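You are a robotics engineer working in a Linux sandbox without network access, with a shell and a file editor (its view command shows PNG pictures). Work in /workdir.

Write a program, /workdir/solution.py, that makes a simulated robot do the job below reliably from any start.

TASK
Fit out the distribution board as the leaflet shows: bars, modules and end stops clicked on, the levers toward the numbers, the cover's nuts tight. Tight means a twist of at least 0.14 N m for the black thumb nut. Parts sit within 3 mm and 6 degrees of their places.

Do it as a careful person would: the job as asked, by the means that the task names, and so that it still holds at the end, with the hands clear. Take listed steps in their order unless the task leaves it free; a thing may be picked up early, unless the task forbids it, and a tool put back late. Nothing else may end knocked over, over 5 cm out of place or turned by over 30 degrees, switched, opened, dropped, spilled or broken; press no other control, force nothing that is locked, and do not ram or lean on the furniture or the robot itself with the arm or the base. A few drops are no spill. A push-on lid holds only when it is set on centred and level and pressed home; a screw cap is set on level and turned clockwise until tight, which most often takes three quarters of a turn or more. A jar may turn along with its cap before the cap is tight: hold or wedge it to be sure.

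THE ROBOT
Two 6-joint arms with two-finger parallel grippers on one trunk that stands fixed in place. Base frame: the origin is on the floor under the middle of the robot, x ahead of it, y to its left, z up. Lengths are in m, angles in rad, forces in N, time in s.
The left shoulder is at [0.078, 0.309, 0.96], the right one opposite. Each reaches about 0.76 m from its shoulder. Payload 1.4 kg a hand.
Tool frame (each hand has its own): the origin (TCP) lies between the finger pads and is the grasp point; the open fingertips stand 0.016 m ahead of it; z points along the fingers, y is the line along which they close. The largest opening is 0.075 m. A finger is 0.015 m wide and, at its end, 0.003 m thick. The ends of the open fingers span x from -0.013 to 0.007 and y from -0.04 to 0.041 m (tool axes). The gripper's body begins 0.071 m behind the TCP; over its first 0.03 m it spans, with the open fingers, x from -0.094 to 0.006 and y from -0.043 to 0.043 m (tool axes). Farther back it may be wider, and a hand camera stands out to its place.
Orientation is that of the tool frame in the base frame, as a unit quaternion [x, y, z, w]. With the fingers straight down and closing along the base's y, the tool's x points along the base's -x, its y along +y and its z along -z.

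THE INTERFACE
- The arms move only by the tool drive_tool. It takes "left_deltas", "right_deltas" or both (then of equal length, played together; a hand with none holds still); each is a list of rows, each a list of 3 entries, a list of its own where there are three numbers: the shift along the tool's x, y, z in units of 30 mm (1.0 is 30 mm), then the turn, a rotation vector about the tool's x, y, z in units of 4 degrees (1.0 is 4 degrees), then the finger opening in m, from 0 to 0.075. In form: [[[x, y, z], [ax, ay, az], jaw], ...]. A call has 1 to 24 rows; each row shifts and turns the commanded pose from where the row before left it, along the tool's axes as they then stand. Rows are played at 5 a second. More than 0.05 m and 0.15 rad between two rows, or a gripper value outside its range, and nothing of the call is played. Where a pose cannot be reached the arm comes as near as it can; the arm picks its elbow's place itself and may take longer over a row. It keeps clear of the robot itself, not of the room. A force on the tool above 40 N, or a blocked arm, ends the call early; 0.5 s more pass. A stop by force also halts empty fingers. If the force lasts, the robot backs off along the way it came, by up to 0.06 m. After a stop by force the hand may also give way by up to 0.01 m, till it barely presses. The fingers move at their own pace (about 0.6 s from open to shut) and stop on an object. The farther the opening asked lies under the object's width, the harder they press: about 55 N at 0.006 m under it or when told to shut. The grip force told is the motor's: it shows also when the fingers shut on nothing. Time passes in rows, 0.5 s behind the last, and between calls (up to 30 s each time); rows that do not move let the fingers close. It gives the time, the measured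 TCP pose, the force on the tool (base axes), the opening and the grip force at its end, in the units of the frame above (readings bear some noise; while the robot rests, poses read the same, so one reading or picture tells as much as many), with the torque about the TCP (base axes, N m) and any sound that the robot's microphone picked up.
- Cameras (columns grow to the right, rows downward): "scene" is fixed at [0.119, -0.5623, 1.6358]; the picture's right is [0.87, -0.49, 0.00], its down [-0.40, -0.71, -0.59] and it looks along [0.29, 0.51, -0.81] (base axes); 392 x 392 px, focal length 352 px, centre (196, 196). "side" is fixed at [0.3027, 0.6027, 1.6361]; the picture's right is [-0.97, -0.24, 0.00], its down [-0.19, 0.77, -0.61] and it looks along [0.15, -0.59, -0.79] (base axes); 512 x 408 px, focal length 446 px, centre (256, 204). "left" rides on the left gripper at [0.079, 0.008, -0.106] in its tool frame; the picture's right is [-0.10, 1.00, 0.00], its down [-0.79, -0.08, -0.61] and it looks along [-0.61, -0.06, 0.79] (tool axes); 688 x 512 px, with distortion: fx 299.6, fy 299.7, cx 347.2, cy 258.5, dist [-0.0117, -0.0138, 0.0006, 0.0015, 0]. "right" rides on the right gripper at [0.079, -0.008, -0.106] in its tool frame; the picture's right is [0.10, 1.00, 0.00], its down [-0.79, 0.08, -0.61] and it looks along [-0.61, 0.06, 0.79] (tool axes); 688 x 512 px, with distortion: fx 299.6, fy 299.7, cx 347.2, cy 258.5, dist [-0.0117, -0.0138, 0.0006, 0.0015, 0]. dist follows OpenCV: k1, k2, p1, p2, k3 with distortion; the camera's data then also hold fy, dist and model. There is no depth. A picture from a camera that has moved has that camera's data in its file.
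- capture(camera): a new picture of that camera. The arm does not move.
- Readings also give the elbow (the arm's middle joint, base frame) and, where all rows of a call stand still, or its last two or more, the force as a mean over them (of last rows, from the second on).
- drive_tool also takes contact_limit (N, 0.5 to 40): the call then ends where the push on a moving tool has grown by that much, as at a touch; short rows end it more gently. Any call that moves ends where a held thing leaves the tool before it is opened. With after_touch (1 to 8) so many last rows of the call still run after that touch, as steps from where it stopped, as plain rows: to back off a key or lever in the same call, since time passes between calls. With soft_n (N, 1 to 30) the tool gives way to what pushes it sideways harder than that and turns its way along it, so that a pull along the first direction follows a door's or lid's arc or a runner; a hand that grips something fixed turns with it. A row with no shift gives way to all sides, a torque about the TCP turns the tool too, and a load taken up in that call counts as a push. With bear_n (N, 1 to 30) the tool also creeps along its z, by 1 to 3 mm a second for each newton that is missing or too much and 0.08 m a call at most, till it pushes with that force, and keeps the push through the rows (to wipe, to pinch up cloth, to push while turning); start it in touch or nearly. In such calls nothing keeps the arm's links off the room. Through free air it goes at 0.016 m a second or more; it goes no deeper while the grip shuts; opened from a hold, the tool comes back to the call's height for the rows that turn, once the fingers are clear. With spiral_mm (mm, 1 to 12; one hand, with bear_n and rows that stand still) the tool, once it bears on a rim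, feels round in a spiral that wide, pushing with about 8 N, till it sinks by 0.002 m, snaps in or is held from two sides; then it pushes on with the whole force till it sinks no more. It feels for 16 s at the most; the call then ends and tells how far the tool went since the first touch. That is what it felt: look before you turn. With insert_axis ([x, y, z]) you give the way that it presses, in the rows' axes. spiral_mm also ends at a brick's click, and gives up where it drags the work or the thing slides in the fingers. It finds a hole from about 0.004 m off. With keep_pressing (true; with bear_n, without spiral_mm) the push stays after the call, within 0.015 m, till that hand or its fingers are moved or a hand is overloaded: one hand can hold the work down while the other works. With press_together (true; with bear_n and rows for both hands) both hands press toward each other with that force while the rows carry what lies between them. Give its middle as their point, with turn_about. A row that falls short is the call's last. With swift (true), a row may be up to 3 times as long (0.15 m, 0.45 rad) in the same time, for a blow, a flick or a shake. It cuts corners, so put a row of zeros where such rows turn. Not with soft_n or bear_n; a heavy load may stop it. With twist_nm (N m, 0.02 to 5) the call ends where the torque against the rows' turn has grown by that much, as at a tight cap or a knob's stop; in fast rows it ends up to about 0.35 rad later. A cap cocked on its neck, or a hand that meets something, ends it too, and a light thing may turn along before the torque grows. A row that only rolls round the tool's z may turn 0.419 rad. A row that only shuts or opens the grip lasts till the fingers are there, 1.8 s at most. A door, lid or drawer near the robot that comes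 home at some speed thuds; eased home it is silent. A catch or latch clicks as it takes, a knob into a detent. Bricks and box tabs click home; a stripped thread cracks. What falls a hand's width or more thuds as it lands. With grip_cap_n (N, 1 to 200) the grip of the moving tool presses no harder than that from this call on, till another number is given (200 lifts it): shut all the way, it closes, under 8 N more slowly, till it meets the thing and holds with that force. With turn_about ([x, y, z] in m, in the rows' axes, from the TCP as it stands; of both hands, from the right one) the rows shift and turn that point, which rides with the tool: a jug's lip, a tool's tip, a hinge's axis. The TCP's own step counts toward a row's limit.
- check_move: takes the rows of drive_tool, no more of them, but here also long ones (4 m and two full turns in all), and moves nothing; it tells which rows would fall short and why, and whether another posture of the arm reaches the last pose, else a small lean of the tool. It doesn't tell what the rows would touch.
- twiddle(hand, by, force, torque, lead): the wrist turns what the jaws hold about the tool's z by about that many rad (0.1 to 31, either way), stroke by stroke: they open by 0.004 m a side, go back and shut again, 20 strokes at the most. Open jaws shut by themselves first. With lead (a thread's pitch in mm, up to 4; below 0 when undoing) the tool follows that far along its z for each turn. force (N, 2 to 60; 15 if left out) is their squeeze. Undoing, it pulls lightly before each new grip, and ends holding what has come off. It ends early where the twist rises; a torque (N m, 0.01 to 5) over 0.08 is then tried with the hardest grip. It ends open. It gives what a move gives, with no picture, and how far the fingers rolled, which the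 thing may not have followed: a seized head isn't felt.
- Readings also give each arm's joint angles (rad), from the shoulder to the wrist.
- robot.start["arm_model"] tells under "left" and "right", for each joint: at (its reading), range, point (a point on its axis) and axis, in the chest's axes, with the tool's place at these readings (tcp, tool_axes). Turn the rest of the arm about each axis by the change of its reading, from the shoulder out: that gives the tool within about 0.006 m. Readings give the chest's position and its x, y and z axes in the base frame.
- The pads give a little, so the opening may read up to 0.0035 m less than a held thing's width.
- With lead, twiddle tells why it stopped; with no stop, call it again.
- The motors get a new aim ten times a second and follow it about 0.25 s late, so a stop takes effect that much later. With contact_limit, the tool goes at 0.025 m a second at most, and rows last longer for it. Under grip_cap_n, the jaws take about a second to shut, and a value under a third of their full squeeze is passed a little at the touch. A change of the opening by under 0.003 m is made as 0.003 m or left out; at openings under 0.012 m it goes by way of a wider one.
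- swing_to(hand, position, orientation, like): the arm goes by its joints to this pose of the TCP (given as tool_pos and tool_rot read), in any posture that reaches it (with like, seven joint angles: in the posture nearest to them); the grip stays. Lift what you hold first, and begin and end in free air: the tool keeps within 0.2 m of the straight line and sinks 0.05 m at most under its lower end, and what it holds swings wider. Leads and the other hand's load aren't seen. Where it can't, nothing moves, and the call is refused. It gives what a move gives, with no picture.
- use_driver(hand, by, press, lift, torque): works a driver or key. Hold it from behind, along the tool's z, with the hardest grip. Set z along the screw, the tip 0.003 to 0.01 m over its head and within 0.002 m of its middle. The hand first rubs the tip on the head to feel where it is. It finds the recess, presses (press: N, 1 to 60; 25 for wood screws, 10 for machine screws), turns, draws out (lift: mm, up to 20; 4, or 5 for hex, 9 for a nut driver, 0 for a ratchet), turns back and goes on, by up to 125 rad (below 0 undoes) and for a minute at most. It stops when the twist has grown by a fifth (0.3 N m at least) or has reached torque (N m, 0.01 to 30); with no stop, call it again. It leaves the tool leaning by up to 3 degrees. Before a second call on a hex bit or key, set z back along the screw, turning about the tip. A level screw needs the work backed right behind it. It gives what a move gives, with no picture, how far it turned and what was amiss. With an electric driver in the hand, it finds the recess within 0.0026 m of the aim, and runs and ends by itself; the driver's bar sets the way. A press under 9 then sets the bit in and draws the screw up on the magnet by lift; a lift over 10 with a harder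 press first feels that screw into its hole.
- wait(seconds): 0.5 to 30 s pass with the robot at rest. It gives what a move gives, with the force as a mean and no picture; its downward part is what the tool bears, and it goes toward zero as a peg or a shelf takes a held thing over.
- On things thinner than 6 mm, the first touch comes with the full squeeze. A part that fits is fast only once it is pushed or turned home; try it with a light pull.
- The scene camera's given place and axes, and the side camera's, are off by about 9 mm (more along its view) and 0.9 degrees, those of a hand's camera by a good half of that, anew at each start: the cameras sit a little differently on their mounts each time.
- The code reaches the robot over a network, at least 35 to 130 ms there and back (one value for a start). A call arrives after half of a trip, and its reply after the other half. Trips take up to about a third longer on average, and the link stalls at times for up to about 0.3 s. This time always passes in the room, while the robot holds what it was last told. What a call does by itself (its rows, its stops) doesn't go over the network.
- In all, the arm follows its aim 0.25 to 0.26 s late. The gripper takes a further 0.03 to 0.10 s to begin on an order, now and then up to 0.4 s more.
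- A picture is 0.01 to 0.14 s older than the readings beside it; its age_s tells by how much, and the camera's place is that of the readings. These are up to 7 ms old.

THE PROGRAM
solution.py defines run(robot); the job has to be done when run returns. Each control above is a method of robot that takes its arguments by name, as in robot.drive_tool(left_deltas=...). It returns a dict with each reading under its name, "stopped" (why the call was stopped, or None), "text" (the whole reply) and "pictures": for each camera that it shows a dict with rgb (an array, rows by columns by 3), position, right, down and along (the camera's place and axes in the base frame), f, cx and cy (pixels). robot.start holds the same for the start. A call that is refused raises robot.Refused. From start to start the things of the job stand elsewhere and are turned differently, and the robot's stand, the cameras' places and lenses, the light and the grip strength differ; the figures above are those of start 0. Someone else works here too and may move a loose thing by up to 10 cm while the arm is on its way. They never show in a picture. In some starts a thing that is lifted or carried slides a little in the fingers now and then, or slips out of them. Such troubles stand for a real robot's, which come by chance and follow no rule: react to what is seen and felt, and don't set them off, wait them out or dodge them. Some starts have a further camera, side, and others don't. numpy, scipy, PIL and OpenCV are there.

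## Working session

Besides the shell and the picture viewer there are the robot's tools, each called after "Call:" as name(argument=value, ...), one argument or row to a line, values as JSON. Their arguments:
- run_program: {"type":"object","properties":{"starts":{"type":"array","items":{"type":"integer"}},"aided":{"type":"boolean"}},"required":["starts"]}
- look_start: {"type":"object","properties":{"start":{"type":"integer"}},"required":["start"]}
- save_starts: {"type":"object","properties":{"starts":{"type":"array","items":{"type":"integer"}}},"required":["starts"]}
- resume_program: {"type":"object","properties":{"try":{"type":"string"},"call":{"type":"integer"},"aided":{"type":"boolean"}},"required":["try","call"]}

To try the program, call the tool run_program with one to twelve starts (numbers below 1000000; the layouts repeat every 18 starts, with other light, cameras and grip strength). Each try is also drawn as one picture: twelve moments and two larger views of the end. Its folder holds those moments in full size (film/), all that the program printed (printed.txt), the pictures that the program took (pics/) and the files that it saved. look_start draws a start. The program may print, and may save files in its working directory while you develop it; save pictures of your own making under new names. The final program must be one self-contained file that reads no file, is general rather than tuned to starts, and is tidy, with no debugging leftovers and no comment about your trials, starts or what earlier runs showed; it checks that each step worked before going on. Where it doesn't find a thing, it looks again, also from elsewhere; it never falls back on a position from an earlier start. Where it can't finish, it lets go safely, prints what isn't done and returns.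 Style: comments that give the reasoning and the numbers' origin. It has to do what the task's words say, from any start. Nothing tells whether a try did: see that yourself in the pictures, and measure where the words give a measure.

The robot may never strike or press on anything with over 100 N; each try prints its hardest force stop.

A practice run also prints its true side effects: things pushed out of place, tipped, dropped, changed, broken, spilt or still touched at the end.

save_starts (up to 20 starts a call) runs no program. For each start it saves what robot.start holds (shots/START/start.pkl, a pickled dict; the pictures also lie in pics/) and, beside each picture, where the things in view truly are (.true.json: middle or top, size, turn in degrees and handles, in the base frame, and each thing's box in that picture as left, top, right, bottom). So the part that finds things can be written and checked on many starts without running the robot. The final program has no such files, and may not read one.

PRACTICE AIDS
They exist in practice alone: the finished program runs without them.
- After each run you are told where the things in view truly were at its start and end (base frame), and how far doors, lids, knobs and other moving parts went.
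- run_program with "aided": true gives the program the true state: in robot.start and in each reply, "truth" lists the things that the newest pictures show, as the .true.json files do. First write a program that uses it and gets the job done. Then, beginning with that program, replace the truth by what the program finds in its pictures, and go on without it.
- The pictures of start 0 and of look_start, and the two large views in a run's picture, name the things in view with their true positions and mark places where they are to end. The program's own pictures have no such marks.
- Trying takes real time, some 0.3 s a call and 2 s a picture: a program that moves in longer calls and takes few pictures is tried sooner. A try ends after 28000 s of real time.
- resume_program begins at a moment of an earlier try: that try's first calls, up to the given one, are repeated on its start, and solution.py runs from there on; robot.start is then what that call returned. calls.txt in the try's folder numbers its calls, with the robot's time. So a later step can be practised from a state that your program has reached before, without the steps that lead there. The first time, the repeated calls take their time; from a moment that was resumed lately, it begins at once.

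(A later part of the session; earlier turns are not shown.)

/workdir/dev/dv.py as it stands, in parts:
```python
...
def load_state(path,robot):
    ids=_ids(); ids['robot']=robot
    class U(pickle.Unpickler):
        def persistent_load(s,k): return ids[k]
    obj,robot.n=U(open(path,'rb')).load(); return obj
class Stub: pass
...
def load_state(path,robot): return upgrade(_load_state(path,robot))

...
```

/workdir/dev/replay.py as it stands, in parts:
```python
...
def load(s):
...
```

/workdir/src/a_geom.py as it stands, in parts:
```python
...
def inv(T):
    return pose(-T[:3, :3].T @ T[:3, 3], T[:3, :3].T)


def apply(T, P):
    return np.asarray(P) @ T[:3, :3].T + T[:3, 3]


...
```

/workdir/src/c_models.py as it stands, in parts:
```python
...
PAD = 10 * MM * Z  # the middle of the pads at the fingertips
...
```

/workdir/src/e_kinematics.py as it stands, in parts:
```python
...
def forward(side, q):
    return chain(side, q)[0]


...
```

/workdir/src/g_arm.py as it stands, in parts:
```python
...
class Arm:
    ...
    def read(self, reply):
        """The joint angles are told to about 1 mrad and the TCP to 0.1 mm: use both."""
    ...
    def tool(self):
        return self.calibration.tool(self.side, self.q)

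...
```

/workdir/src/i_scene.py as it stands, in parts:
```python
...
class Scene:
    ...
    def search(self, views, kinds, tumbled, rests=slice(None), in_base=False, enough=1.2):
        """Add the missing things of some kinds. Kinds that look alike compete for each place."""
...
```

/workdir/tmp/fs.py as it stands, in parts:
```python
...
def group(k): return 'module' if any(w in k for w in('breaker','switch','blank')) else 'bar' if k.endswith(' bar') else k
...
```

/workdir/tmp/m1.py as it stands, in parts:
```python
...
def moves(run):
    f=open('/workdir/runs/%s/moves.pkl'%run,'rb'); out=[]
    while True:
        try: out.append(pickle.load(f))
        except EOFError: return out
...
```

View /workdir/tmp/a.png

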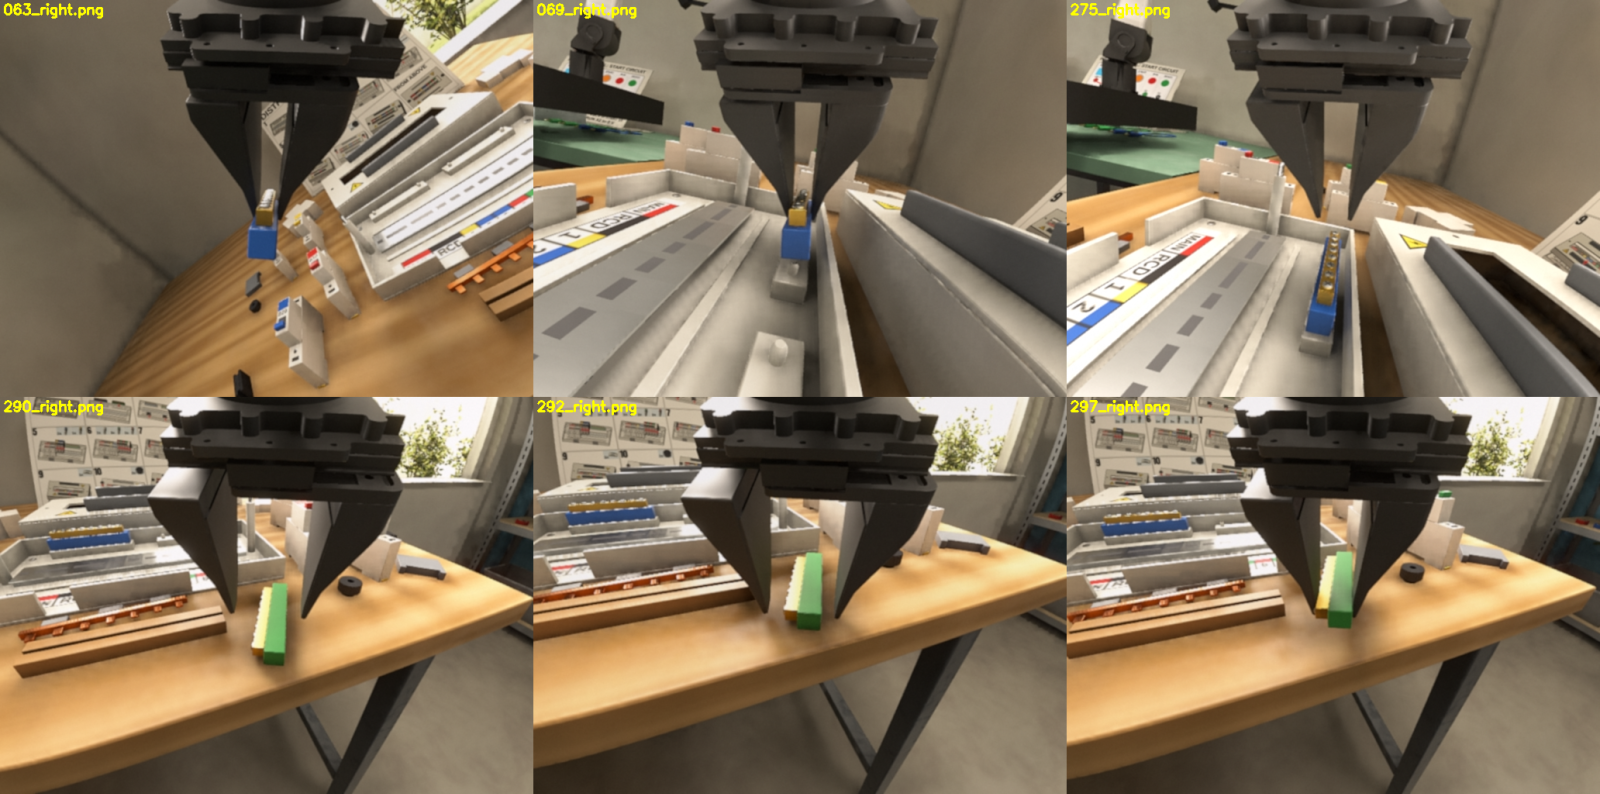

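```bash
cd /workdir && cat > tmp/lastpics.py <<'E'
import sys,glob,json,cv2,numpy as np
ims=[]
for d in sorted(glob.glob('runs/'+sys.argv[1]+'_start*')):
    f=sorted(glob.glob(d+'/pics/*_left.png')+glob.glob(d+'/pics/*_right.png'),key=lambda f:int(f.split('/')[-1].split('_')[0]))[-1]
    im=cv2.imread(f)[::-1,::-1].copy(); h,w=im.shape[:2]
    im=cv2.resize(im[170:420,w//2-150:w//2+150],None,fx=1.33,fy=1.33,interpolation=cv2.INTER_CUBIC)
    cv2.putText(im,d.split('/')[-1]+' '+f.split('/')[-1],(4,18),0,0.5,(0,255,255),1); ims.append(im)
while len(ims)%4: ims.append(ims[0]*0)
cv2.imwrite('tmp/a.png',np.vstack([np.hstack(ims[i:i+4]) for i in range(0,len(ims),4)]))
E
python tmp/lastpics.py 055
```

```text
(no output)
```

View /workdir/tmp/a.png

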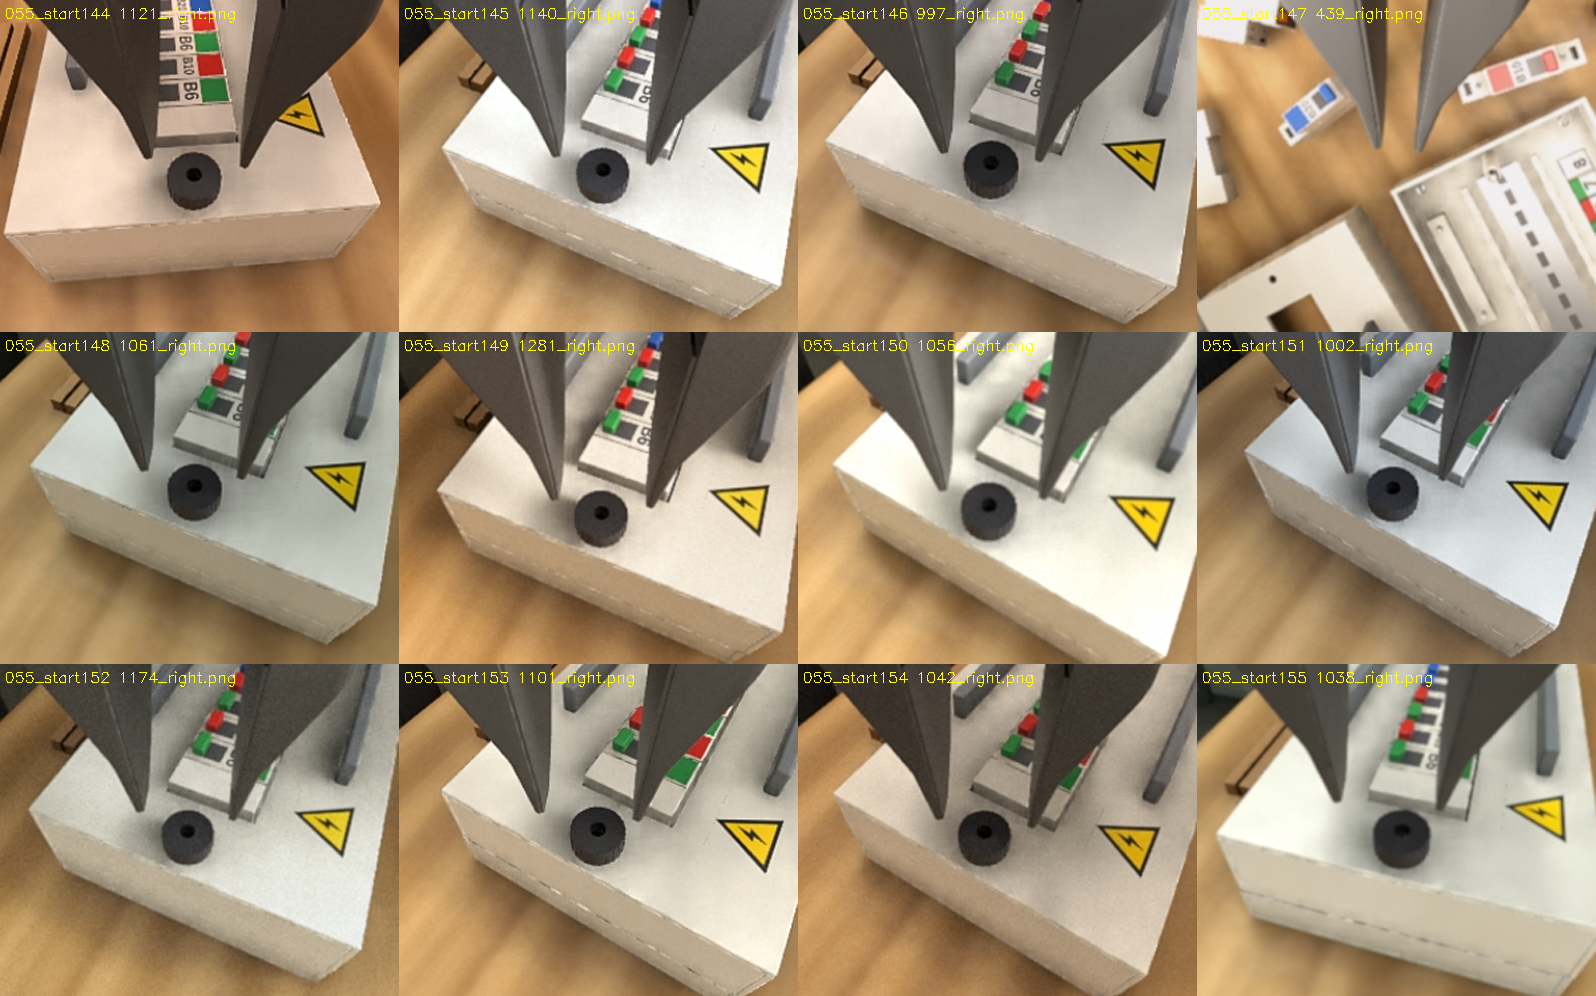

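```bash
cd /workdir && sed -n 120,260p dev/dv.py | cut -c1-240; cat dev/head.txt; cat dev/build.py; cat tmp/p.py
```

```text
    cal,L,R=make_arms(robot); m0={'left':L.mount,'right':R.mount}
    def viewer(path,jaw):
        p=json.load(open(path.replace('.png','.json'))); p['rgb']=cv2.imread(path)[...,::-1].copy()
        a=[a for a in sc.arms if a.name in os.path.basename(path)][0]
        a.q=inverse(a.side,camera_pose(p)@inv(m0[a.name]))[0]; a.width=jaw
        return sc.view(a,p)
    return o,viewer

def where(arm,S):
    d=inv(S)@arm.tool()@arm.grip; tr=[np.array(t['centre']) for t in arm.robot.__dict__.get('truth') or [] if arm.held and arm.held.kind.name.split()[-1] in t['name']]; tr=min(tr,key=lambda c:norm(c-arm.held.middle())) if tr else ''
    return 'off %s turn %s F %s w %.1f %s'%((d[:3,3]/MM).round(1),(rotvec(d[:3,:3])/DEG).round(1),arm.force,arm.width/MM,tr)
def show_steps(steps):
    return ' '.join('%s%s%d/%d'%(x.verb[:2],x.arm.name[0].upper(),round(np.degrees(np.arccos(np.clip(-(x.T@x.grasp@leaning(x.lean))[2,2],-1,1)))),round(x.width/MM))+'!'*bool(x.room<.01)+('~%d'%round(x.lean/DEG) if x.lean else '') for x in s
def debug_picture(scene,view):
    """remember the believed state with each picture, to draw overlays offline"""
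    n=view.arm.robot.n
    st=dict(n=n,arm=view.arm.name,T=view.T,f=view.f,centre=view.centre,k=view.k,base=scene.base.T,things=[(t.kind.name,t.T,t.fitted,t.flat) for t in scene.things],hand=[b.T for b in view.hand],stand=[f.T for f in scene.fixtures],jpg=cv2.ime
    pickle.dump(st,open('looks.pkl','ab')); print('   [look %d %s]'%(n,view.arm.name))
def dev_run(robot,resume=None,first=0,last=99,per_part=170,go_on=0):
    """the job with checkpoints"""
    robot=Counted(robot)
    if not resume:
        d='/workdir/shots/'+os.getcwd().split('start')[-1]; os.makedirs(d,exist_ok=True)
        if not os.path.exists(d+'/start.pkl'): pickle.dump(dict(robot.start),open(d+'/start.pkl','wb'))
    scene=load_state(resume,robot) if resume else Scene(robot)
    if not resume and not begin(scene): return
    for k,(name,place) in list(enumerate(SEATS))[first:last]:
        print('=====',k,name); save_state('p%d'%k,scene,robot); robot.limit=robot.n+per_part
        try: ok=install(scene,KINDS[name],seat_of(scene,place))
        except Watchdog: ok=False; print('WATCHDOG')
        if not ok:
            print('GAVE UP',name); go_on-=1
            if go_on<0: break
    else: save_state('p%d'%(k+1),scene,robot)
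    robot.limit=robot.n+80; leave(scene); print('END t=%.0f calls %d'%(robot.t,robot.n))
    return scene

def grip_change(a,b):
    d=b@inv(a); return '%s%s'%(((apply(d,PAD)-PAD)/MM).round(1),(rotvec(d[:3,:3])/DEG).round(1))
def record_move(commands,part,q_before,reply):
    import inspect
    who=[f.function for f in inspect.stack(0)[2:5]]
    for a,qs in commands.items():
        pickle.dump(dict(n=a.robot.n,side=a.side,before=q_before[a],cmds=[qs[min(i,len(qs)-1)] for i in part],after=a.q,who=who,x=a.lag.x.copy(),held=a.held and a.held.kind.name,force=a.force,torque=a.torque,stopped=reply['stopped'],t=reply
class Watchdog(Exception): pass

def truth_of(arm,thing,word,T=None):
    """true centre of the nearest thing with that word in its name, minus the believed one; board axes via the cover"""
    tr=arm.robot.__dict__.get('truth') or []
    c=[np.array(t['centre']) for t in tr if word in t['name']]
    return min(c,key=lambda x:norm(x-thing.middle())) if c else None

def strip_test(arm,nut):
    arm.set_jaw(0.005,grip_cap_n=200)
    for k in range(3):
        tools=[twisted(arm.tool(),np.r_[0,0,0,0,0,-k*4*DEG],nut.middle()) for k in range(1,5)]
        try: arm.follow([arm.motors(T) for T in tools],free=False)
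        except Trouble as e: print('   *',e); break
        print('   * full grip twist %.2f'%(arm.torque+cross(arm.tool()[:3,3]-nut.middle(),arm.force))[2],[t['yaw'] for t in arm.robot.truth or [] if 'nut' in t['name']])

def upgrade(sc):
    for a in sc.arms: a.__dict__.setdefault('played',0)
    sc.__dict__.setdefault('surveyed',True); sc.__dict__.setdefault('letdowns',[]); return sc
_load_state=load_state
def load_state(path,robot): return upgrade(_load_state(path,robot))

def emulate_slips(chance):
    """practice only: open the jaws at a random row early in some carries, to try the recovery"""
    import inspect
    rng=np.random.default_rng(); G=globals(); real_play,real_grip,real_rows=play,grip,Arm.rows
    def grip_(arm,thing,step):
        arm.fate=int(rng.integers(3,24)) if step.verb=='pick' and rng.random()<chance else 10**9
        return real_grip(arm,thing,step)
    def rows_(arm,commands,jaw):
        r=real_rows(arm,commands,jaw)
        for x in r[arm.__dict__.get('open_at',99):]: x[2]=min(0.075,arm.holding+0.016)
        return r
    def play_(commands,**options):
        arm=next(iter(commands))
        if arm.held and inspect.stack(0)[2].function in('rise','travel'):
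            qs=arm.within_limits(commands[arm]); k=arm.__dict__.get('fate',10**9)
            if k<min(len(qs),21):
                arm.open_at=k; arm.fate=10**9
                try: real_play({arm:(qs+qs[-1:]*3)[:k+3]})
                finally: arm.open_at=99
                arm.closed=1.0; print('DROP',arm.held.kind.name,arm.held.middle(),'height %.0f'%(height_of([arm.held])/MM),'call',arm.robot.n)
                raise Trouble('the %s has slipped (emulated)'%arm.held.kind.name)
            arm.fate=max(0,k-len(qs))
        return real_play(commands,**options)
    G['play'],G['grip'],Arm.rows=play_,grip_,rows_

def pics_of(run):
    """call number -> picture file"""
    run=glob.glob('/workdir/runs/*%s'%run)[-1]
    pics=[p for n,p in sorted((int(os.path.basename(p).split('_')[0]),p) for p in glob.glob(f'{run}/pics/*.png')) if n]
    calls=[int(l.split()[0]) for l in open(run+'/calls.txt') if 'capture' in l]
    assert len(pics)==len(calls),(len(pics),len(calls))
    return dict(zip(calls,pics))
def survey_pics(run,after):
    P=pics_of(run); ns=[n for n in P if n>after]
    for i in range(len(ns)-11):
        if all(ns[i+2*k]+1==ns[i+2*k+1] for k in range(6)): return [P[n] for n in ns[i:i+12]],ns[i+11]

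def after_drop(run,call):
    """the scene and the views of the first survey after a call; the state is the one saved after that survey"""
    d=glob.glob('/workdir/runs/*%s'%run)[-1]; pics,last=survey_pics(run,call)
    ns=sorted(int(os.path.basename(p)[1:-6]) for p in glob.glob(d+'/a*.state'))
    sc,viewer=offline(d+'/a%d.state'%max(n for n in ns if n<=call),int(d.split('start')[1]))
    for a in sc.arms: a.held=None
    views=[]
    for l,r in zip(pics[::2],pics[1::2]):
        viewer(r,.05); views.append([viewer(l,.05),viewer(r,.05)])
    views=[v for k in (0,3,4,2,5,1) for v in views[k]]
    return sc,views,viewer
def drop_thing(sc,name,near):
    t=min((t for t in sc.things if t.kind.name==name and not t.fitted),key=lambda t:norm(t.middle()[:2]-near)); sc.things.remove(t); return t
import sys; sys.path.insert(0,'/workdir/dev'); import build; lib=build.load(); globals().update({k:v for k,v in vars(lib).items() if not k.startswith('__')})
"""concatenate src into dev/lib.py (with dev helpers) and import it"""
import glob,sys,os,importlib.util
def source(): return ''.join(open(f).read() for f in sorted(glob.glob('/workdir/src/[a-y]_*.py')))
def load():
    import types
    m=types.ModuleType('lib'); sys.modules['lib']=m
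    for f in ('dv',): exec(compile(open('/workdir/dev/%s.py'%f).read(),'/workdir/dev/%s.py'%f,'exec'),m.__dict__)
    return m
c=0
exec(open('dev/replay.py').read())
def layout(s):
    sc,views=load(s); sc.calibration.x,sc.calibration.P,sc.calibration.seen_at,Ts=pickle.load(open(f'tmp/cal{s}.pkl','rb')); sc.base.T=sc.calibration.board()
    lay=pickle.load(open(f'tmp/layout{s}.pkl','rb'))
    for n,T,flat in lay[:-1]: sc.things.append(Thing(KINDS[n],sc.base.T@T)); sc.things[-1].flat=flat
    sc.table_low=np.array([-.205,-.38]); sc.table_high=np.array([.38,.6])
    sc.fixtures=[Body(REST,sc.base.T@pose((-.135,0,0))),Body(Shape([Solid([(x,dy,z) for x,z in((297,0),(405,310),(480,0)) for dy in(-240,240)],'unknown')],8),sc.base.T),Body(PLATFORM,np.eye(4))]
    return sc
def show(steps):
    return ' '.join('%s%s%d/%d'%(x.verb[:2],x.arm.name[0].upper(),round(np.degrees(np.arccos(np.clip(-(x.T@x.grasp)[2,2],-1,1)))),round(x.width/MM))+'!'*bool(x.room<.01) for x in steps)
if __name__=='__main__':
  DEBUG=len(sys.argv)==2
  for s in map(int,sys.argv[1:]):
    sc=layout(s); out=[]; t0=time.time()
    bb=[t for t in sc.things if t.kind.name=='busbar'][0]
    if overlap(bb,sc.base)>0.5:
        steps=Planner(sc,bb).plan(sc.base.T@pose((-.0365,-.027,.0446)),park=True)
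        if not steps and (d:=Planner(sc,bb).drag()): out.append('drag %s'%((d.T-bb.T)[:2,3]/MM)); bb.T=d.T; steps=Planner(sc,bb).plan(sc.base.T@pose((-.0365,-.027,.0446)),park=True)
        out.append('park: %s %.1f'%(show(steps),c))
        if steps: bb.T=steps[1].T
        else: sc.things.remove(bb)
    for name,p in SEATS:
        S=sc.base.T@pose(np.array(p)*MM); t1=time.time()
        c=[t for t in sc.things if t.kind.name==name and not t.fitted]
        if not c: out.append(name+' absent'); continue
        t=min(c,key=lambda t:-np.sign(p[1])*t.middle()[1] if 'breaker' not in name else -t.middle()[1])
        pre=''
        for _ in range(6):
            P=Planner(sc,t); steps=P.plan(S)
            if steps: break
            if np.isfinite(P.starts()[0]).any(): break
            d=P.drag()
            if d: pre+='drag%d/%d '%(norm(d.T[:3,3]-t.T[:3,3])/MM,np.degrees(np.arccos(-(t.T@d.grasp)[2,2]))); t.T=d.T; continue
            b=blocker_of(sc,t,True)
            if not b and (d:=P.drag(0)): pre+="rash "; t.T=d.T; continue
            if not b: break
            st=Planner(sc,b,away_from=t).plan(sc.base.T@pose(np.array(dict(SEATS)[b.kind.name])*MM),park=True); pre+='[move %s %s] '%(b.kind.name,show(st[:2]))
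            if not st: break
            b.T=st[1].T
        txt='%s: %s%s'%(name[:2]+name[-3:],pre,show(steps))
        if not steps: txt+=' FAIL start %d finish %d at %s'%(np.isfinite(P.starts()[0]).sum(),np.isfinite(P.finishes(S)[0]).sum(),t.middle()[:2])
        if not steps: txt+=' alone %d'%np.isfinite(Planner(sc,t,without=[x for x in sc.things if not x.fitted and x.kind.name!='cover']).starts()[0]).sum()
        if DEBUG: print(txt,'%.1fs'%(time.time()-t1))
        if not steps or pre or False or name=='busbar': out.append(txt)
        t.T=S; t.fitted=True
    print(s,'%.0fs'%(time.time()-t0),' | '.join(out),flush=True)
```

```bash
cd /workdir && grep -l slipped runs/0[3-5]*/log.txt | wc -l; grep -H "slipped" runs/0[3-5]*/log.txt | cut -c1-140 | head -50
```

```text
23
runs/034_start0/log.txt:thumb nut: the thumb nut has slipped from the left hand
runs/041_start6/log.txt:yellow breaker: the yellow breaker has slipped from the left hand
runs/047_start102/log.txt:blue bar: the blue bar has slipped from the left hand
runs/047_start102/log.txt:blue breaker: the blue breaker has slipped from the right hand
runs/047_start102/log.txt:blue breaker: the blue breaker has slipped from the right hand
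runs/047_start105/log.txt:main switch: the main switch has slipped from the left hand
runs/047_start107/log.txt:yellow breaker: the yellow breaker has slipped from the left hand
runs/047_start109/log.txt:green breaker: the green breaker has slipped from the left hand
runs/050_start110/log.txt:blue bar: the busbar has slipped (emulated)
runs/050_start110/log.txt:blue bar: the busbar has slipped (emulated)
runs/050_start110/log.txt:blue bar: the blue bar has slipped (emulated)
runs/050_start110/log.txt:green bar: the green bar has slipped (emulated)
runs/050_start110/log.txt:green bar: the green bar has slipped from the left hand
runs/050_start110/log.txt:cable entry: the cable entry has slipped (emulated)
runs/050_start110/log.txt:main switch: the main switch has slipped (emulated)
runs/050_start111/log.txt:cable entry: the cable entry has slipped (emulated)
runs/050_start111/log.txt:leakage breaker: the leakage breaker has slipped (emulated)
runs/050_start111/log.txt:red breaker: the red breaker has slipped from the right hand
runs/050_start112/log.txt:blue bar: the blue bar has slipped (emulated)
runs/050_start112/log.txt:blue bar: the blue bar has slipped (emulated)
runs/050_start112/log.txt:green bar: the green bar has slipped (emulated)
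runs/050_start112/log.txt:main switch: the main switch has slipped (emulated)
runs/050_start112/log.txt:blue breaker: the blue breaker has slipped (emulated)
runs/050_start112/log.txt:green breaker: the green breaker has slipped (emulated)
runs/050_start112/log.txt:end stop: the end stop has slipped (emulated)
runs/050_start112/log.txt:end stop: the end stop has slipped (emulated)
runs/050_start112/log.txt:end stop: the end stop has slipped (emulated)
runs/050_start113/log.txt:green bar: the green bar has slipped (emulated)
runs/050_start113/log.txt:cable entry: the cable entry has slipped (emulated)
runs/050_start113/log.txt:cable entry: the cable entry has slipped (emulated)
runs/050_start113/log.txt:main switch: the main switch has slipped (emulated)
runs/050_start113/log.txt:blue breaker: the blue breaker has slipped (emulated)
runs/050_start113/log.txt:red breaker: the red breaker has slipped (emulated)
runs/050_start113/log.txt:green breaker: the green breaker has slipped (emulated)
runs/050_start113/log.txt:end stop: the end stop has slipped (emulated)
runs/050_start113/log.txt:cover: the cover has slipped (emulated)
runs/050_start113/log.txt:cover: the cover has slipped (emulated)
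runs/050_start113/log.txt:thumb nut: the thumb nut has slipped (emulated)
runs/050_start114/log.txt:cable entry: the cable entry has slipped (emulated)
runs/050_start114/log.txt:main switch: the main switch has slipped (emulated)
runs/050_start114/log.txt:green breaker: the green breaker has slipped (emulated)
runs/050_start114/log.txt:green breaker: the green breaker has slipped (emulated)
runs/050_start115/log.txt:leakage breaker: the leakage breaker has slipped (emulated)
runs/050_start115/log.txt:leakage breaker: the leakage breaker has slipped (emulated)
runs/050_start115/log.txt:yellow breaker: the yellow breaker has slipped (emulated)
runs/050_start116/log.txt:cable entry: the cable entry has slipped (emulated)
runs/050_start116/log.txt:cable entry: the cable entry has slipped (emulated)
runs/050_start116/log.txt:main switch: the main switch has slipped (emulated)
runs/050_start116/log.txt:main switch: the main switch has slipped (emulated)
runs/050_start116/log.txt:main switch: the main switch has slipped (emulated)
```

```bash
cd /workdir && cat > tmp/carry.py <<'E'
exec(open('dev/dv.py').read())
rows=[]; 
for d in sorted(glob.glob('runs/%s_start*'%sys.argv[1])):
    s=int(d.split('start')[1]); robot=Stub(); robot.start=pickle.load(open(f'shots/{s}/start.pkl','rb'))
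    sc=load_state(sorted(glob.glob(d+'/p1.state'))[0],robot); B=inv(sc.base.T)
    f=open(d+'/moves.pkl','rb'); mine=[]
    while True:
        try: m=pickle.load(f)
        except EOFError: break
        if m['held'] and m['who'][1] in('travel',) and m['held']!='cover':
            P=np.array([apply(B@sc.calibration.tool(m['side'],q),PAD) for q in [m['before']]+list(m['cmds'])])
            edge=np.minimum(P[:,:2]-sc.table_low,sc.table_high-P[:,:2]).min(1)
            inb=(np.abs(P[:,0])<.085)&(np.abs(P[:,1])<.15)
            mine.append((m['who'][2],m['held'],len(P),edge[0],edge[-1],edge.min(),P[:,2].max(),m['n']))
            for k,(e,p,i) in enumerate(zip(edge,P,inb)): rows.append((e,p[2],i,m['who'][2]=='hand_over',k))
    print(d,sc.base.T[:2,3].round(3),sc.table_low.round(3),sc.table_high.round(3),len(mine),'ho',sum(x[0]=='hand_over' for x in mine))
    for x in mine:
        if x[5]<min(x[3],x[4],0.06)-0.015: print('    ',x[0],x[1],'rows',x[2],'edge start %.0f end %.0f min %.0f top %.0f'%tuple(1e3*v for v in x[3:7]),x[7])
R=np.array(rows,float); print(len(R))
for lim in(0,.02,.04,.06,.08,.1): print('edge<',lim,'%.3f'%(R[:,0]<lim).mean(),' early rows %.3f'%(R[R[:,4]<10,0]<lim).mean())
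print('in base',R[:,2].mean(),'height pct',np.percentile(R[:,1],[10,50,75,90]),'handover share',R[:,3].mean())
E
python tmp/carry.py 054 | head -90
```

```text
Traceback (most recent call last):
  File "/workdir/tmp/carry.py", line 5, in <module>
    sc=load_state(sorted(glob.glob(d+'/p1.state'))[0],robot); B=inv(sc.base.T)
  File "<string>", line 184, in load_state
  File "<string>", line 113, in load_state
ModuleNotFoundError: No module named 'lib'
```

```bash
cd /workdir && cat > tmp/slips.py <<'E'
exec(open('dev/dv.py').read())
import re
for d in sorted(glob.glob('runs/0[45]*')):
    if not os.path.exists(d+'/moves.pkl') or not os.path.exists(d+'/log.txt'): continue
    L=open(d+'/log.txt').read().split('\n')
    if not any('has slipped from' in l for l in L): continue
    M=[]; f=open(d+'/moves.pkl','rb')
    while True:
        try: M.append(pickle.load(f))
        except Exception: break
    for i,l in enumerate(L):
        if 'has slipped from' in l:
            c=[x for x in L[max(0,i-3):i] if '[call' in x]
            n=int(re.search(r'call (\d+)',c[-1]).group(1)) if c else None
            print(d,l[:70],'|',c[-1][:200] if c else '')
            for k,m in enumerate(M):
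                if m['n']==n:
                    for mm in M[max(0,k-2):k+1]: print('      ',mm['n'],mm['who'],len(mm['cmds']),'t %.1f'%mm['t'],'from',forward(mm['side'],mm['before'])[:3,3].round(3),'to',forward(mm['side'],mm['after'])[:3,3].round(3),'goal',forward(mm['side'],mm['cmds'][-1])[:3,3].round(3))
E
python tmp/slips.py | cut -c1-260 | head -70
```

```text
runs/041_start6 yellow breaker: the yellow breaker has slipped from the left hand | 
runs/047_start102 blue bar: the blue bar has slipped from the left hand |    [call 38 drive_tool] stopped in row 6 (left hand): the held thing left the tool; the commanded pose is now the measured one {'stopped in row 6 (left hand)': 'the held thing left the t
       35 ['set_jaw', 'grip', 'pick'] 1 t 67.9 from [0.462 0.383 0.757] to [0.463 0.383 0.757] goal [0.465 0.385 0.758]
       36 ['follow', 'rise', 'pick'] 3 t 69.2 from [0.463 0.383 0.757] to [0.462 0.383 0.775] goal [0.467 0.384 0.787]
       38 ['follow', 'travel', 'hand_over'] 18 t 74.6 from [0.462 0.383 0.775] to [0.473 0.349 0.854] goal [0.405 0.009 0.952]
runs/047_start102 blue breaker: the blue breaker has slipped from the right hand |    [call 482 drive_tool] stopped in row 8 (right hand): the held thing left the tool; the commanded pose is now the measured one {'stopped in row 8 (right hand)': 'the held thin
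       480 ['follow', 'settle', 'pick'] 1 t 747.2 from [ 0.547 -0.234  0.803] to [ 0.546 -0.235  0.802] goal [ 0.54  -0.238  0.8  ]
       481 ['set_jaw', 'grip', 'pick'] 1 t 748.2 from [ 0.546 -0.235  0.802] to [ 0.545 -0.236  0.801] goal [ 0.54  -0.238  0.8  ]
       482 ['follow', 'rise', 'pick'] 8 t 751.2 from [ 0.545 -0.236  0.801] to [ 0.545 -0.236  0.859] goal [ 0.546 -0.235  0.874]
runs/047_start102 blue breaker: the blue breaker has slipped from the right hand |    [call 510 drive_tool] stopped in row 8 (right hand): the held thing left the tool; the commanded pose is now the measured one {'stopped in row 8 (right hand)': 'the held thin
       508 ['follow', 'settle', 'pick'] 1 t 805.3 from [ 0.53  -0.23   0.803] to [ 0.532 -0.229  0.803] goal [ 0.534 -0.226  0.804]
       509 ['set_jaw', 'grip', 'pick'] 1 t 806.3 from [ 0.532 -0.229  0.803] to [ 0.532 -0.229  0.803] goal [ 0.534 -0.226  0.804]
       510 ['follow', 'rise', 'pick'] 9 t 808.7 from [ 0.532 -0.229  0.803] to [ 0.53  -0.23   0.856] goal [ 0.531 -0.228  0.88 ]
runs/047_start105 main switch: the main switch has slipped from the left hand |    [call 274 drive_tool] stopped in row 1 (left hand): the held thing left the tool; the commanded pose is now the measured one {'stopped in row 1 (left hand)': 'the held thing lef
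       271 ['set_jaw', 'grip', 'pick'] 1 t 418.3 from [0.313 0.14  0.807] to [0.314 0.14  0.807] goal [0.313 0.141 0.806]
       272 ['follow', 'rise', 'pick'] 3 t 419.4 from [0.314 0.14  0.807] to [0.315 0.139 0.829] goal [0.319 0.137 0.839]
       274 ['follow', 'travel', 'hover'] 17 t 421.5 from [0.315 0.139 0.829] to [0.317 0.138 0.836] goal [0.482 0.102 0.87 ]
runs/047_start107 yellow breaker: the yellow breaker has slipped from the left hand |    [call 287 drive_tool] stopped in row 10 (left hand): the held thing left the tool; the commanded pose is now the measured one {'stopped in row 10 (left hand)': 'the held t
       284 ['set_jaw', 'grip', 'pick'] 1 t 439.4 from [0.574 0.16  0.81 ] to [0.575 0.16  0.81 ] goal [0.576 0.159 0.81 ]
       285 ['follow', 'rise', 'pick'] 3 t 440.8 from [0.575 0.16  0.81 ] to [0.571 0.161 0.825] goal [0.578 0.161 0.844]
       287 ['follow', 'travel', 'hover'] 17 t 445.2 from [0.571 0.161 0.825] to [0.442 0.089 0.933] goal [0.317 0.098 0.828]
runs/047_start109 green breaker: the green breaker has slipped from the left hand |    [call 721 drive_tool] stopped in row 4 (left hand): the held thing left the tool; the commanded pose is now the measured one {'stopped in row 4 (left hand)': 'the held thing
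       718 ['set_jaw', 'grip', 'pick'] 1 t 1149.6 from [0.513 0.209 0.782] to [0.513 0.209 0.781] goal [0.511 0.209 0.771]
       719 ['follow', 'rise', 'pick'] 3 t 1150.8 from [0.513 0.209 0.781] to [0.512 0.21  0.797] goal [0.518 0.209 0.81 ]
       721 ['follow', 'travel', 'hover'] 24 t 1154.0 from [0.512 0.21  0.797] to [0.514 0.21  0.87 ] goal [0.332 0.081 0.795]
runs/050_start110 green bar: the green bar has slipped from the left hand |    [call 272 drive_tool] stopped in row 7 (left hand): the held thing left the tool; the commanded pose is now the measured one {'stopped in row 7 (left hand)': 'the held thing left th
       270 ['play_', 'follow', 'pick'] 1 t 496.4 from [ 0.295 -0.171  0.764] to [ 0.296 -0.173  0.763] goal [ 0.294 -0.171  0.758]
       271 ['play_', 'set_jaw', 'grip'] 1 t 497.4 from [ 0.296 -0.173  0.763] to [ 0.295 -0.173  0.763] goal [ 0.294 -0.171  0.758]
       272 ['play_', 'follow', 'rise'] 9 t 499.7 from [ 0.295 -0.173  0.763] to [ 0.294 -0.168  0.804] goal [ 0.296 -0.174  0.843]
runs/050_start111 red breaker: the red breaker has slipped from the right hand | 
runs/050_start116 blue breaker: the blue breaker has slipped from the left hand |    [call 598 drive_tool] stopped in row 3 (left hand): the held thing left the tool; the commanded pose is now the measured one {'stopped in row 3 (left hand)': 'the held thing l
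       596 ['play_', 'follow', 'settle'] 1 t 929.4 from [0.398 0.253 0.811] to [0.398 0.253 0.811] goal [0.393 0.252 0.812]
       597 ['play_', 'set_jaw', 'grip'] 1 t 930.5 from [0.398 0.253 0.811] to [0.396 0.252 0.81 ] goal [0.393 0.252 0.812]
       598 ['play_', 'follow', 'rise'] 3 t 932.4 from [0.396 0.252 0.81 ] to [0.396 0.252 0.83 ] goal [0.397 0.252 0.84 ]
runs/050_start116 red breaker: the red breaker has slipped from the right hand | 
runs/050_start117 main switch: the main switch has slipped from the left hand |    [call 426 drive_tool] stopped in row 4 (left hand): the held thing left the tool; the commanded pose is now the measured one {'stopped in row 4 (left hand)': 'the held thing lef
       423 ['play_', 'set_jaw', 'grip'] 1 t 717.4 from [0.373 0.414 0.768] to [0.373 0.415 0.768] goal [0.376 0.417 0.775]
       424 ['play_', 'follow', 'rise'] 3 t 718.6 from [0.373 0.415 0.768] to [0.372 0.414 0.786] goal [0.377 0.417 0.796]
       426 ['play_', 'follow', 'travel'] 16 t 721.7 from [0.372 0.414 0.786] to [0.374 0.415 0.848] goal [0.324 0.364 0.89 ]
runs/050_start117 red breaker: the red breaker has slipped from the right hand |    [call 877 drive_tool] stopped in row 6 (right hand): the held thing left the tool; the commanded pose is now the measured one {'stopped in row 6 (right hand)': 'the held thing 
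       875 ['play_', 'follow', 'settle'] 1 t 1427.5 from [ 0.358 -0.17   0.761] to [ 0.359 -0.168  0.762] goal [ 0.356 -0.167  0.764]
       876 ['play_', 'set_jaw', 'grip'] 1 t 1428.5 from [ 0.359 -0.168  0.762] to [ 0.359 -0.168  0.762] goal [ 0.356 -0.167  0.764]
       877 ['play_', 'follow', 'rise'] 6 t 1430.6 from [ 0.359 -0.168  0.762] to [ 0.362 -0.169  0.797] goal [ 0.359 -0.169  0.811]
runs/052_start122 green bar: the green bar has slipped from the left hand |    [call 107 drive_tool] stopped in row 16 (left hand): the held thing left the tool; the commanded pose is now the measured one {'stopped in row 16 (left hand)': 'the held thing left 
       104 ['set_jaw', 'grip', 'pick'] 1 t 180.3 from [0.352 0.055 0.761] to [0.353 0.054 0.762] goal [0.357 0.052 0.762]
       105 ['follow', 'rise', 'pick'] 4 t 181.8 from [0.353 0.054 0.762] to [0.355 0.053 0.792] goal [0.357 0.051 0.802]
       107 ['follow', 'travel', 'hand_over'] 22 t 190.5 from [0.355 0.053 0.792] to [0.371 0.024 0.89 ] goal [0.404 0.018 0.95 ]
runs/052_start122 green bar: the green bar has slipped from the left hand |    [call 139 drive_tool] stopped in row 5 (left hand): the held thing left the tool; the commanded pose is now the measured one {'stopped in row 5 (left hand)': 'the held thing left th
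       136 ['set_jaw', 'grip', 'pick'] 1 t 238.5 from [0.384 0.013 0.757] to [0.384 0.013 0.757] goal [0.382 0.012 0.753]
       137 ['follow', 'rise', 'pick'] 7 t 240.5 from [0.384 0.013 0.757] to [0.383 0.014 0.805] goal [0.387 0.011 0.817]
       139 ['follow', 'travel', 'hand_over'] 19 t 246.7 from [0.383 0.014 0.805] to [0.383 0.014 0.853] goal [0.344 0.001 0.959]
runs/052_start122 green breaker: the green breaker has slipped from the right hand |    [call 510 drive_tool] stopped in row 6 (right hand): the held thing left the tool; the commanded pose is now the measured one {'stopped in row 6 (right hand)': 'the held th
       507 ['set_jaw', 'grip', 'pick'] 1 t 777.3 from [ 0.447 -0.277  0.808] to [ 0.447 -0.277  0.808] goal [ 0.439 -0.278  0.81 ]
       508 ['follow', 'rise', 'pick'] 3 t 778.6 from [ 0.447 -0.277  0.808] to [ 0.45  -0.279  0.826] goal [ 0.446 -0.276  0.84 ]
       510 ['follow', 'travel', 'hover'] 10 t 781.8 from [ 0.45  -0.279  0.826] to [ 0.467 -0.239  0.896] goal [ 0.484 -0.09   0.904]
runs/052_start125 leakage breaker: the leakage breaker has slipped from the right hand |    [call 304 drive_tool] stopped in row 7 (right hand): the held thing left the tool; the commanded pose is now the measured one {'stopped in row 7 (right hand)': 'the hel
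       302 ['follow', 'settle', 'pick'] 1 t 471.2 from [ 0.708 -0.289  0.774] to [ 0.709 -0.289  0.775] goal [ 0.709 -0.287  0.782]
       303 ['set_jaw', 'grip', 'pick'] 1 t 472.3 from [ 0.709 -0.289  0.775] to [ 0.709 -0.289  0.776] goal [ 0.709 -0.287  0.782]
       304 ['follow', 'rise', 'pick'] 12 t 474.5 from [ 0.709 -0.289  0.776] to [ 0.709 -0.29   0.813] goal [ 0.708 -0.288  0.876]
runs/052_start125 red breaker: the red breaker has slipped from the right hand |    [call 643 drive_tool] stopped in row 5 (right hand): the held thing left the tool; the commanded pose is now the measured one {'stopped in row 5 (right hand)': 'the held thing 
       640 ['set_jaw', 'grip', 'pick'] 1 t 993.5 from [0.403 0.17  0.809] to [0.403 0.17  0.809] goal [0.403 0.169 0.811]
       641 ['follow', 'rise', 'pick'] 3 t 994.6 from [0.403 0.17  0.809] to [0.4   0.164 0.816] goal [0.405 0.174 0.841]
       643 ['follow', 'travel', 'hover'] 17 t 997.6 from [0.4   0.164 0.816] to [0.403 0.165 0.908] goal [ 0.49  -0.112  0.9  ]
runs/052_start125 green breaker: the green breaker has slipped from the left hand |    [call 705 drive_tool] stopped in row 23 (left hand): the held thing left the tool; the commanded pose is now the measured one {'stopped in row 23 (left hand)': 'the held thi
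       702 ['set_jaw', 'grip', 'pick'] 1 t 1084.5 from [0.602 0.221 0.811] to [0.602 0.221 0.811] goal [0.597 0.223 0.811]
       703 ['follow', 'rise', 'pick'] 3 t 1085.7 from [0.602 0.221 0.811] to [0.602 0.22  0.83 ] goal [0.601 0.222 0.846]
       705 ['follow', 'travel', 'hover'] 23 t 1092.9 from [0.602 0.22  0.83 ] to [0.352 0.084 0.84 ] goal [0.344 0.086 0.833]
runs/052_start128 leakage breaker: the leakage breaker has slipped from the right hand |    [call 249 drive_tool] stopped in row 7 (right hand): the held thing left the tool; the commanded pose is now the measured one {'stopped in row 7 (right hand)': 'the hel
       246 ['set_jaw', 'grip', 'pick'] 1 t 402.8 from [ 0.654 -0.36   0.76 ] to [ 0.654 -0.36   0.76 ] goal [ 0.657 -0.363  0.771]
       247 ['follow', 'rise', 'pick'] 4 t 404.3 from [ 0.654 -0.36   0.76 ] to [ 0.644 -0.359  0.773] goal [ 0.657 -0.362  0.805]
```

```bash
cd /workdir && sed -i '1s/.*/exec(open("dev\/head.txt").read())/' tmp/carry.py && sed -i '1a import glob,pickle' tmp/carry.py && python tmp/carry.py 054 | head -90
cat > solution.py <<'E'
def run(robot):
    s=robot.start
    for k in s:
        if k.startswith('right') or k in('stopped','time_s','heard'): print(k,s[k])
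    robot.capture(camera='scene'); robot.capture(camera='right')
E
```

```text
runs/054_start132 [0.483 0.011] [-0.206 -0.38 ] [0.378 0.598] 45 ho 7
runs/054_start133 [ 0.47  -0.043] [-0.206 -0.38 ] [0.376 0.598] 45 ho 5
runs/054_start134 [ 0.475 -0.04 ] [-0.204 -0.38 ] [0.376 0.598] 43 ho 8
runs/054_start135 [ 0.479 -0.037] [-0.204 -0.38 ] [0.378 0.598] 44 ho 5
runs/054_start136 [ 0.473 -0.041] [-0.206 -0.38 ] [0.378 0.598] 38 ho 6
runs/054_start137 [ 0.487 -0.025] [-0.206 -0.38 ] [0.378 0.598] 42 ho 4
runs/054_start138 [ 0.488 -0.036] [-0.204 -0.38 ] [0.376 0.598] 51 ho 6
runs/054_start139 [ 0.495 -0.039] [-0.204 -0.382] [0.374 0.598] 41 ho 7
runs/054_start140 [ 0.493 -0.04 ] [-0.204 -0.38 ] [0.378 0.598] 40 ho 9
runs/054_start141 [0.481 0.015] [-0.204 -0.38 ] [0.378 0.598] 42 ho 8
runs/054_start142 [0.494 0.016] [-0.204 -0.38 ] [0.374 0.598] 37 ho 4
runs/054_start143 [ 0.48  -0.032] [-0.204 -0.38 ] [0.372 0.598] 44 ho 9
8191
edge< 0 0.000  early rows 0.000
edge< 0.02 0.003  early rows 0.005
edge< 0.04 0.022  early rows 0.027
edge< 0.06 0.062  early rows 0.072
edge< 0.08 0.193  early rows 0.214
edge< 0.1 0.318  early rows 0.339
in base 0.29495788060065925 height pct [0.073 0.131 0.16  0.185] handover share 0.16151874008057623
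```

Call:
resume_program(
  try="055_start147",
  call=266,
)

```text
start 147: the program ran to its end; ended at 357 s after 2 calls; force stops 1, the hardest at 40 N; side effects: board earth on the floor; picture: runs/056_start147/film.png
truly, at the start (base frame, m): black cable entry middle [0.421, 0.22, 0.751], turned 25.0 degrees; black cable entry middle [0.501, -0.472, 0.751], turned 170.0 degrees; copper busbar middle [0.439, -0.119, 0.743], turned -85.0 degrees; board cover middle [0.722, -0.133, 0.771], turned -86.0 degrees; wide red main switch middle [0.749, 0.105, 0.758], turned 38.0 degrees; wide black leakage breaker middle [0.644, -0.482, 0.758], turned -76.0 degrees; yellow band breaker middle [0.626, 0.073, 0.778], turned -90.0 degrees; blue band breaker middle [0.436, 0.1, 0.778], turned -92.0 degrees; blue band breaker middle [0.623, -0.368, 0.778], turned -81.0 degrees; red band breaker middle [0.488, -0.323, 0.778], turned -99.0 degrees; green band breaker middle [0.615, 0.154, 0.778], turned -66.0 degrees; red band breaker middle [0.496, 0.05, 0.778], turned -84.0 degrees; green band breaker middle [0.456, -0.384, 0.778], turned -83.0 degrees; plain blank module middle [0.78, -0.388, 0.749], turned -127.0 degrees; grey end stop middle [0.631, 0.25, 0.745], turned 103.0 degrees; black thumb nut middle [0.556, 0.226, 0.747], turned -139.0 degrees
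truly, at the end (base frame, m): black cable entry middle [0.421, 0.22, 0.751], turned 25.0 degrees; black cable entry middle [0.501, -0.472, 0.751], turned 170.0 degrees; copper busbar middle [0.439, -0.119, 0.743], turned -85.0 degrees; board cover middle [0.722, -0.133, 0.771], turned -86.0 degrees; wide red main switch middle [0.749, 0.105, 0.758], turned 38.0 degrees; wide black leakage breaker middle [0.644, -0.482, 0.758], turned -76.0 degrees; yellow band breaker middle [0.626, 0.073, 0.778], turned -90.0 degrees; blue band breaker middle [0.436, 0.1, 0.778], turned -92.0 degrees; blue band breaker middle [0.623, -0.368, 0.778], turned -81.0 degrees; red band breaker middle [0.488, -0.323, 0.778], turned -99.0 degrees; green band breaker middle [0.615, 0.154, 0.778], turned -66.0 degrees; red band breaker middle [0.496, 0.05, 0.778], turned -84.0 degrees; green band breaker middle [0.456, -0.384, 0.778], turned -83.0 degrees; plain blank module middle [0.78, -0.388, 0.749], turned -127.0 degrees; grey end stop middle [0.631, 0.25, 0.745], turned 103.0 degrees; black thumb nut middle [0.556, 0.226, 0.747], turned -139.0 degrees
stopped stopped in row 7 (right hand): the held thing left the tool; the commanded pose is now the measured one
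time_s 357.2
right_tool_pos [0.3726, -0.165, 0.8629]
right_tool_rot [0.19, 0.96, 0.084, 0.19]
right_contact_force [-0.8, 0.3, 0.1]
right_ft_torque [-0.09, 0.0, -0.01]
right_gripper_width 0.0119
right_grip_force 0.1
right_joint angles [0.347, 0.126, 0.0, 2.201, 0.4, 1.621, 0.73]
right_elbow [0.1099, -0.282, 1.2221]
right joints allow a turn about the tool's z of [1.222, -2.967]
heard thud
```

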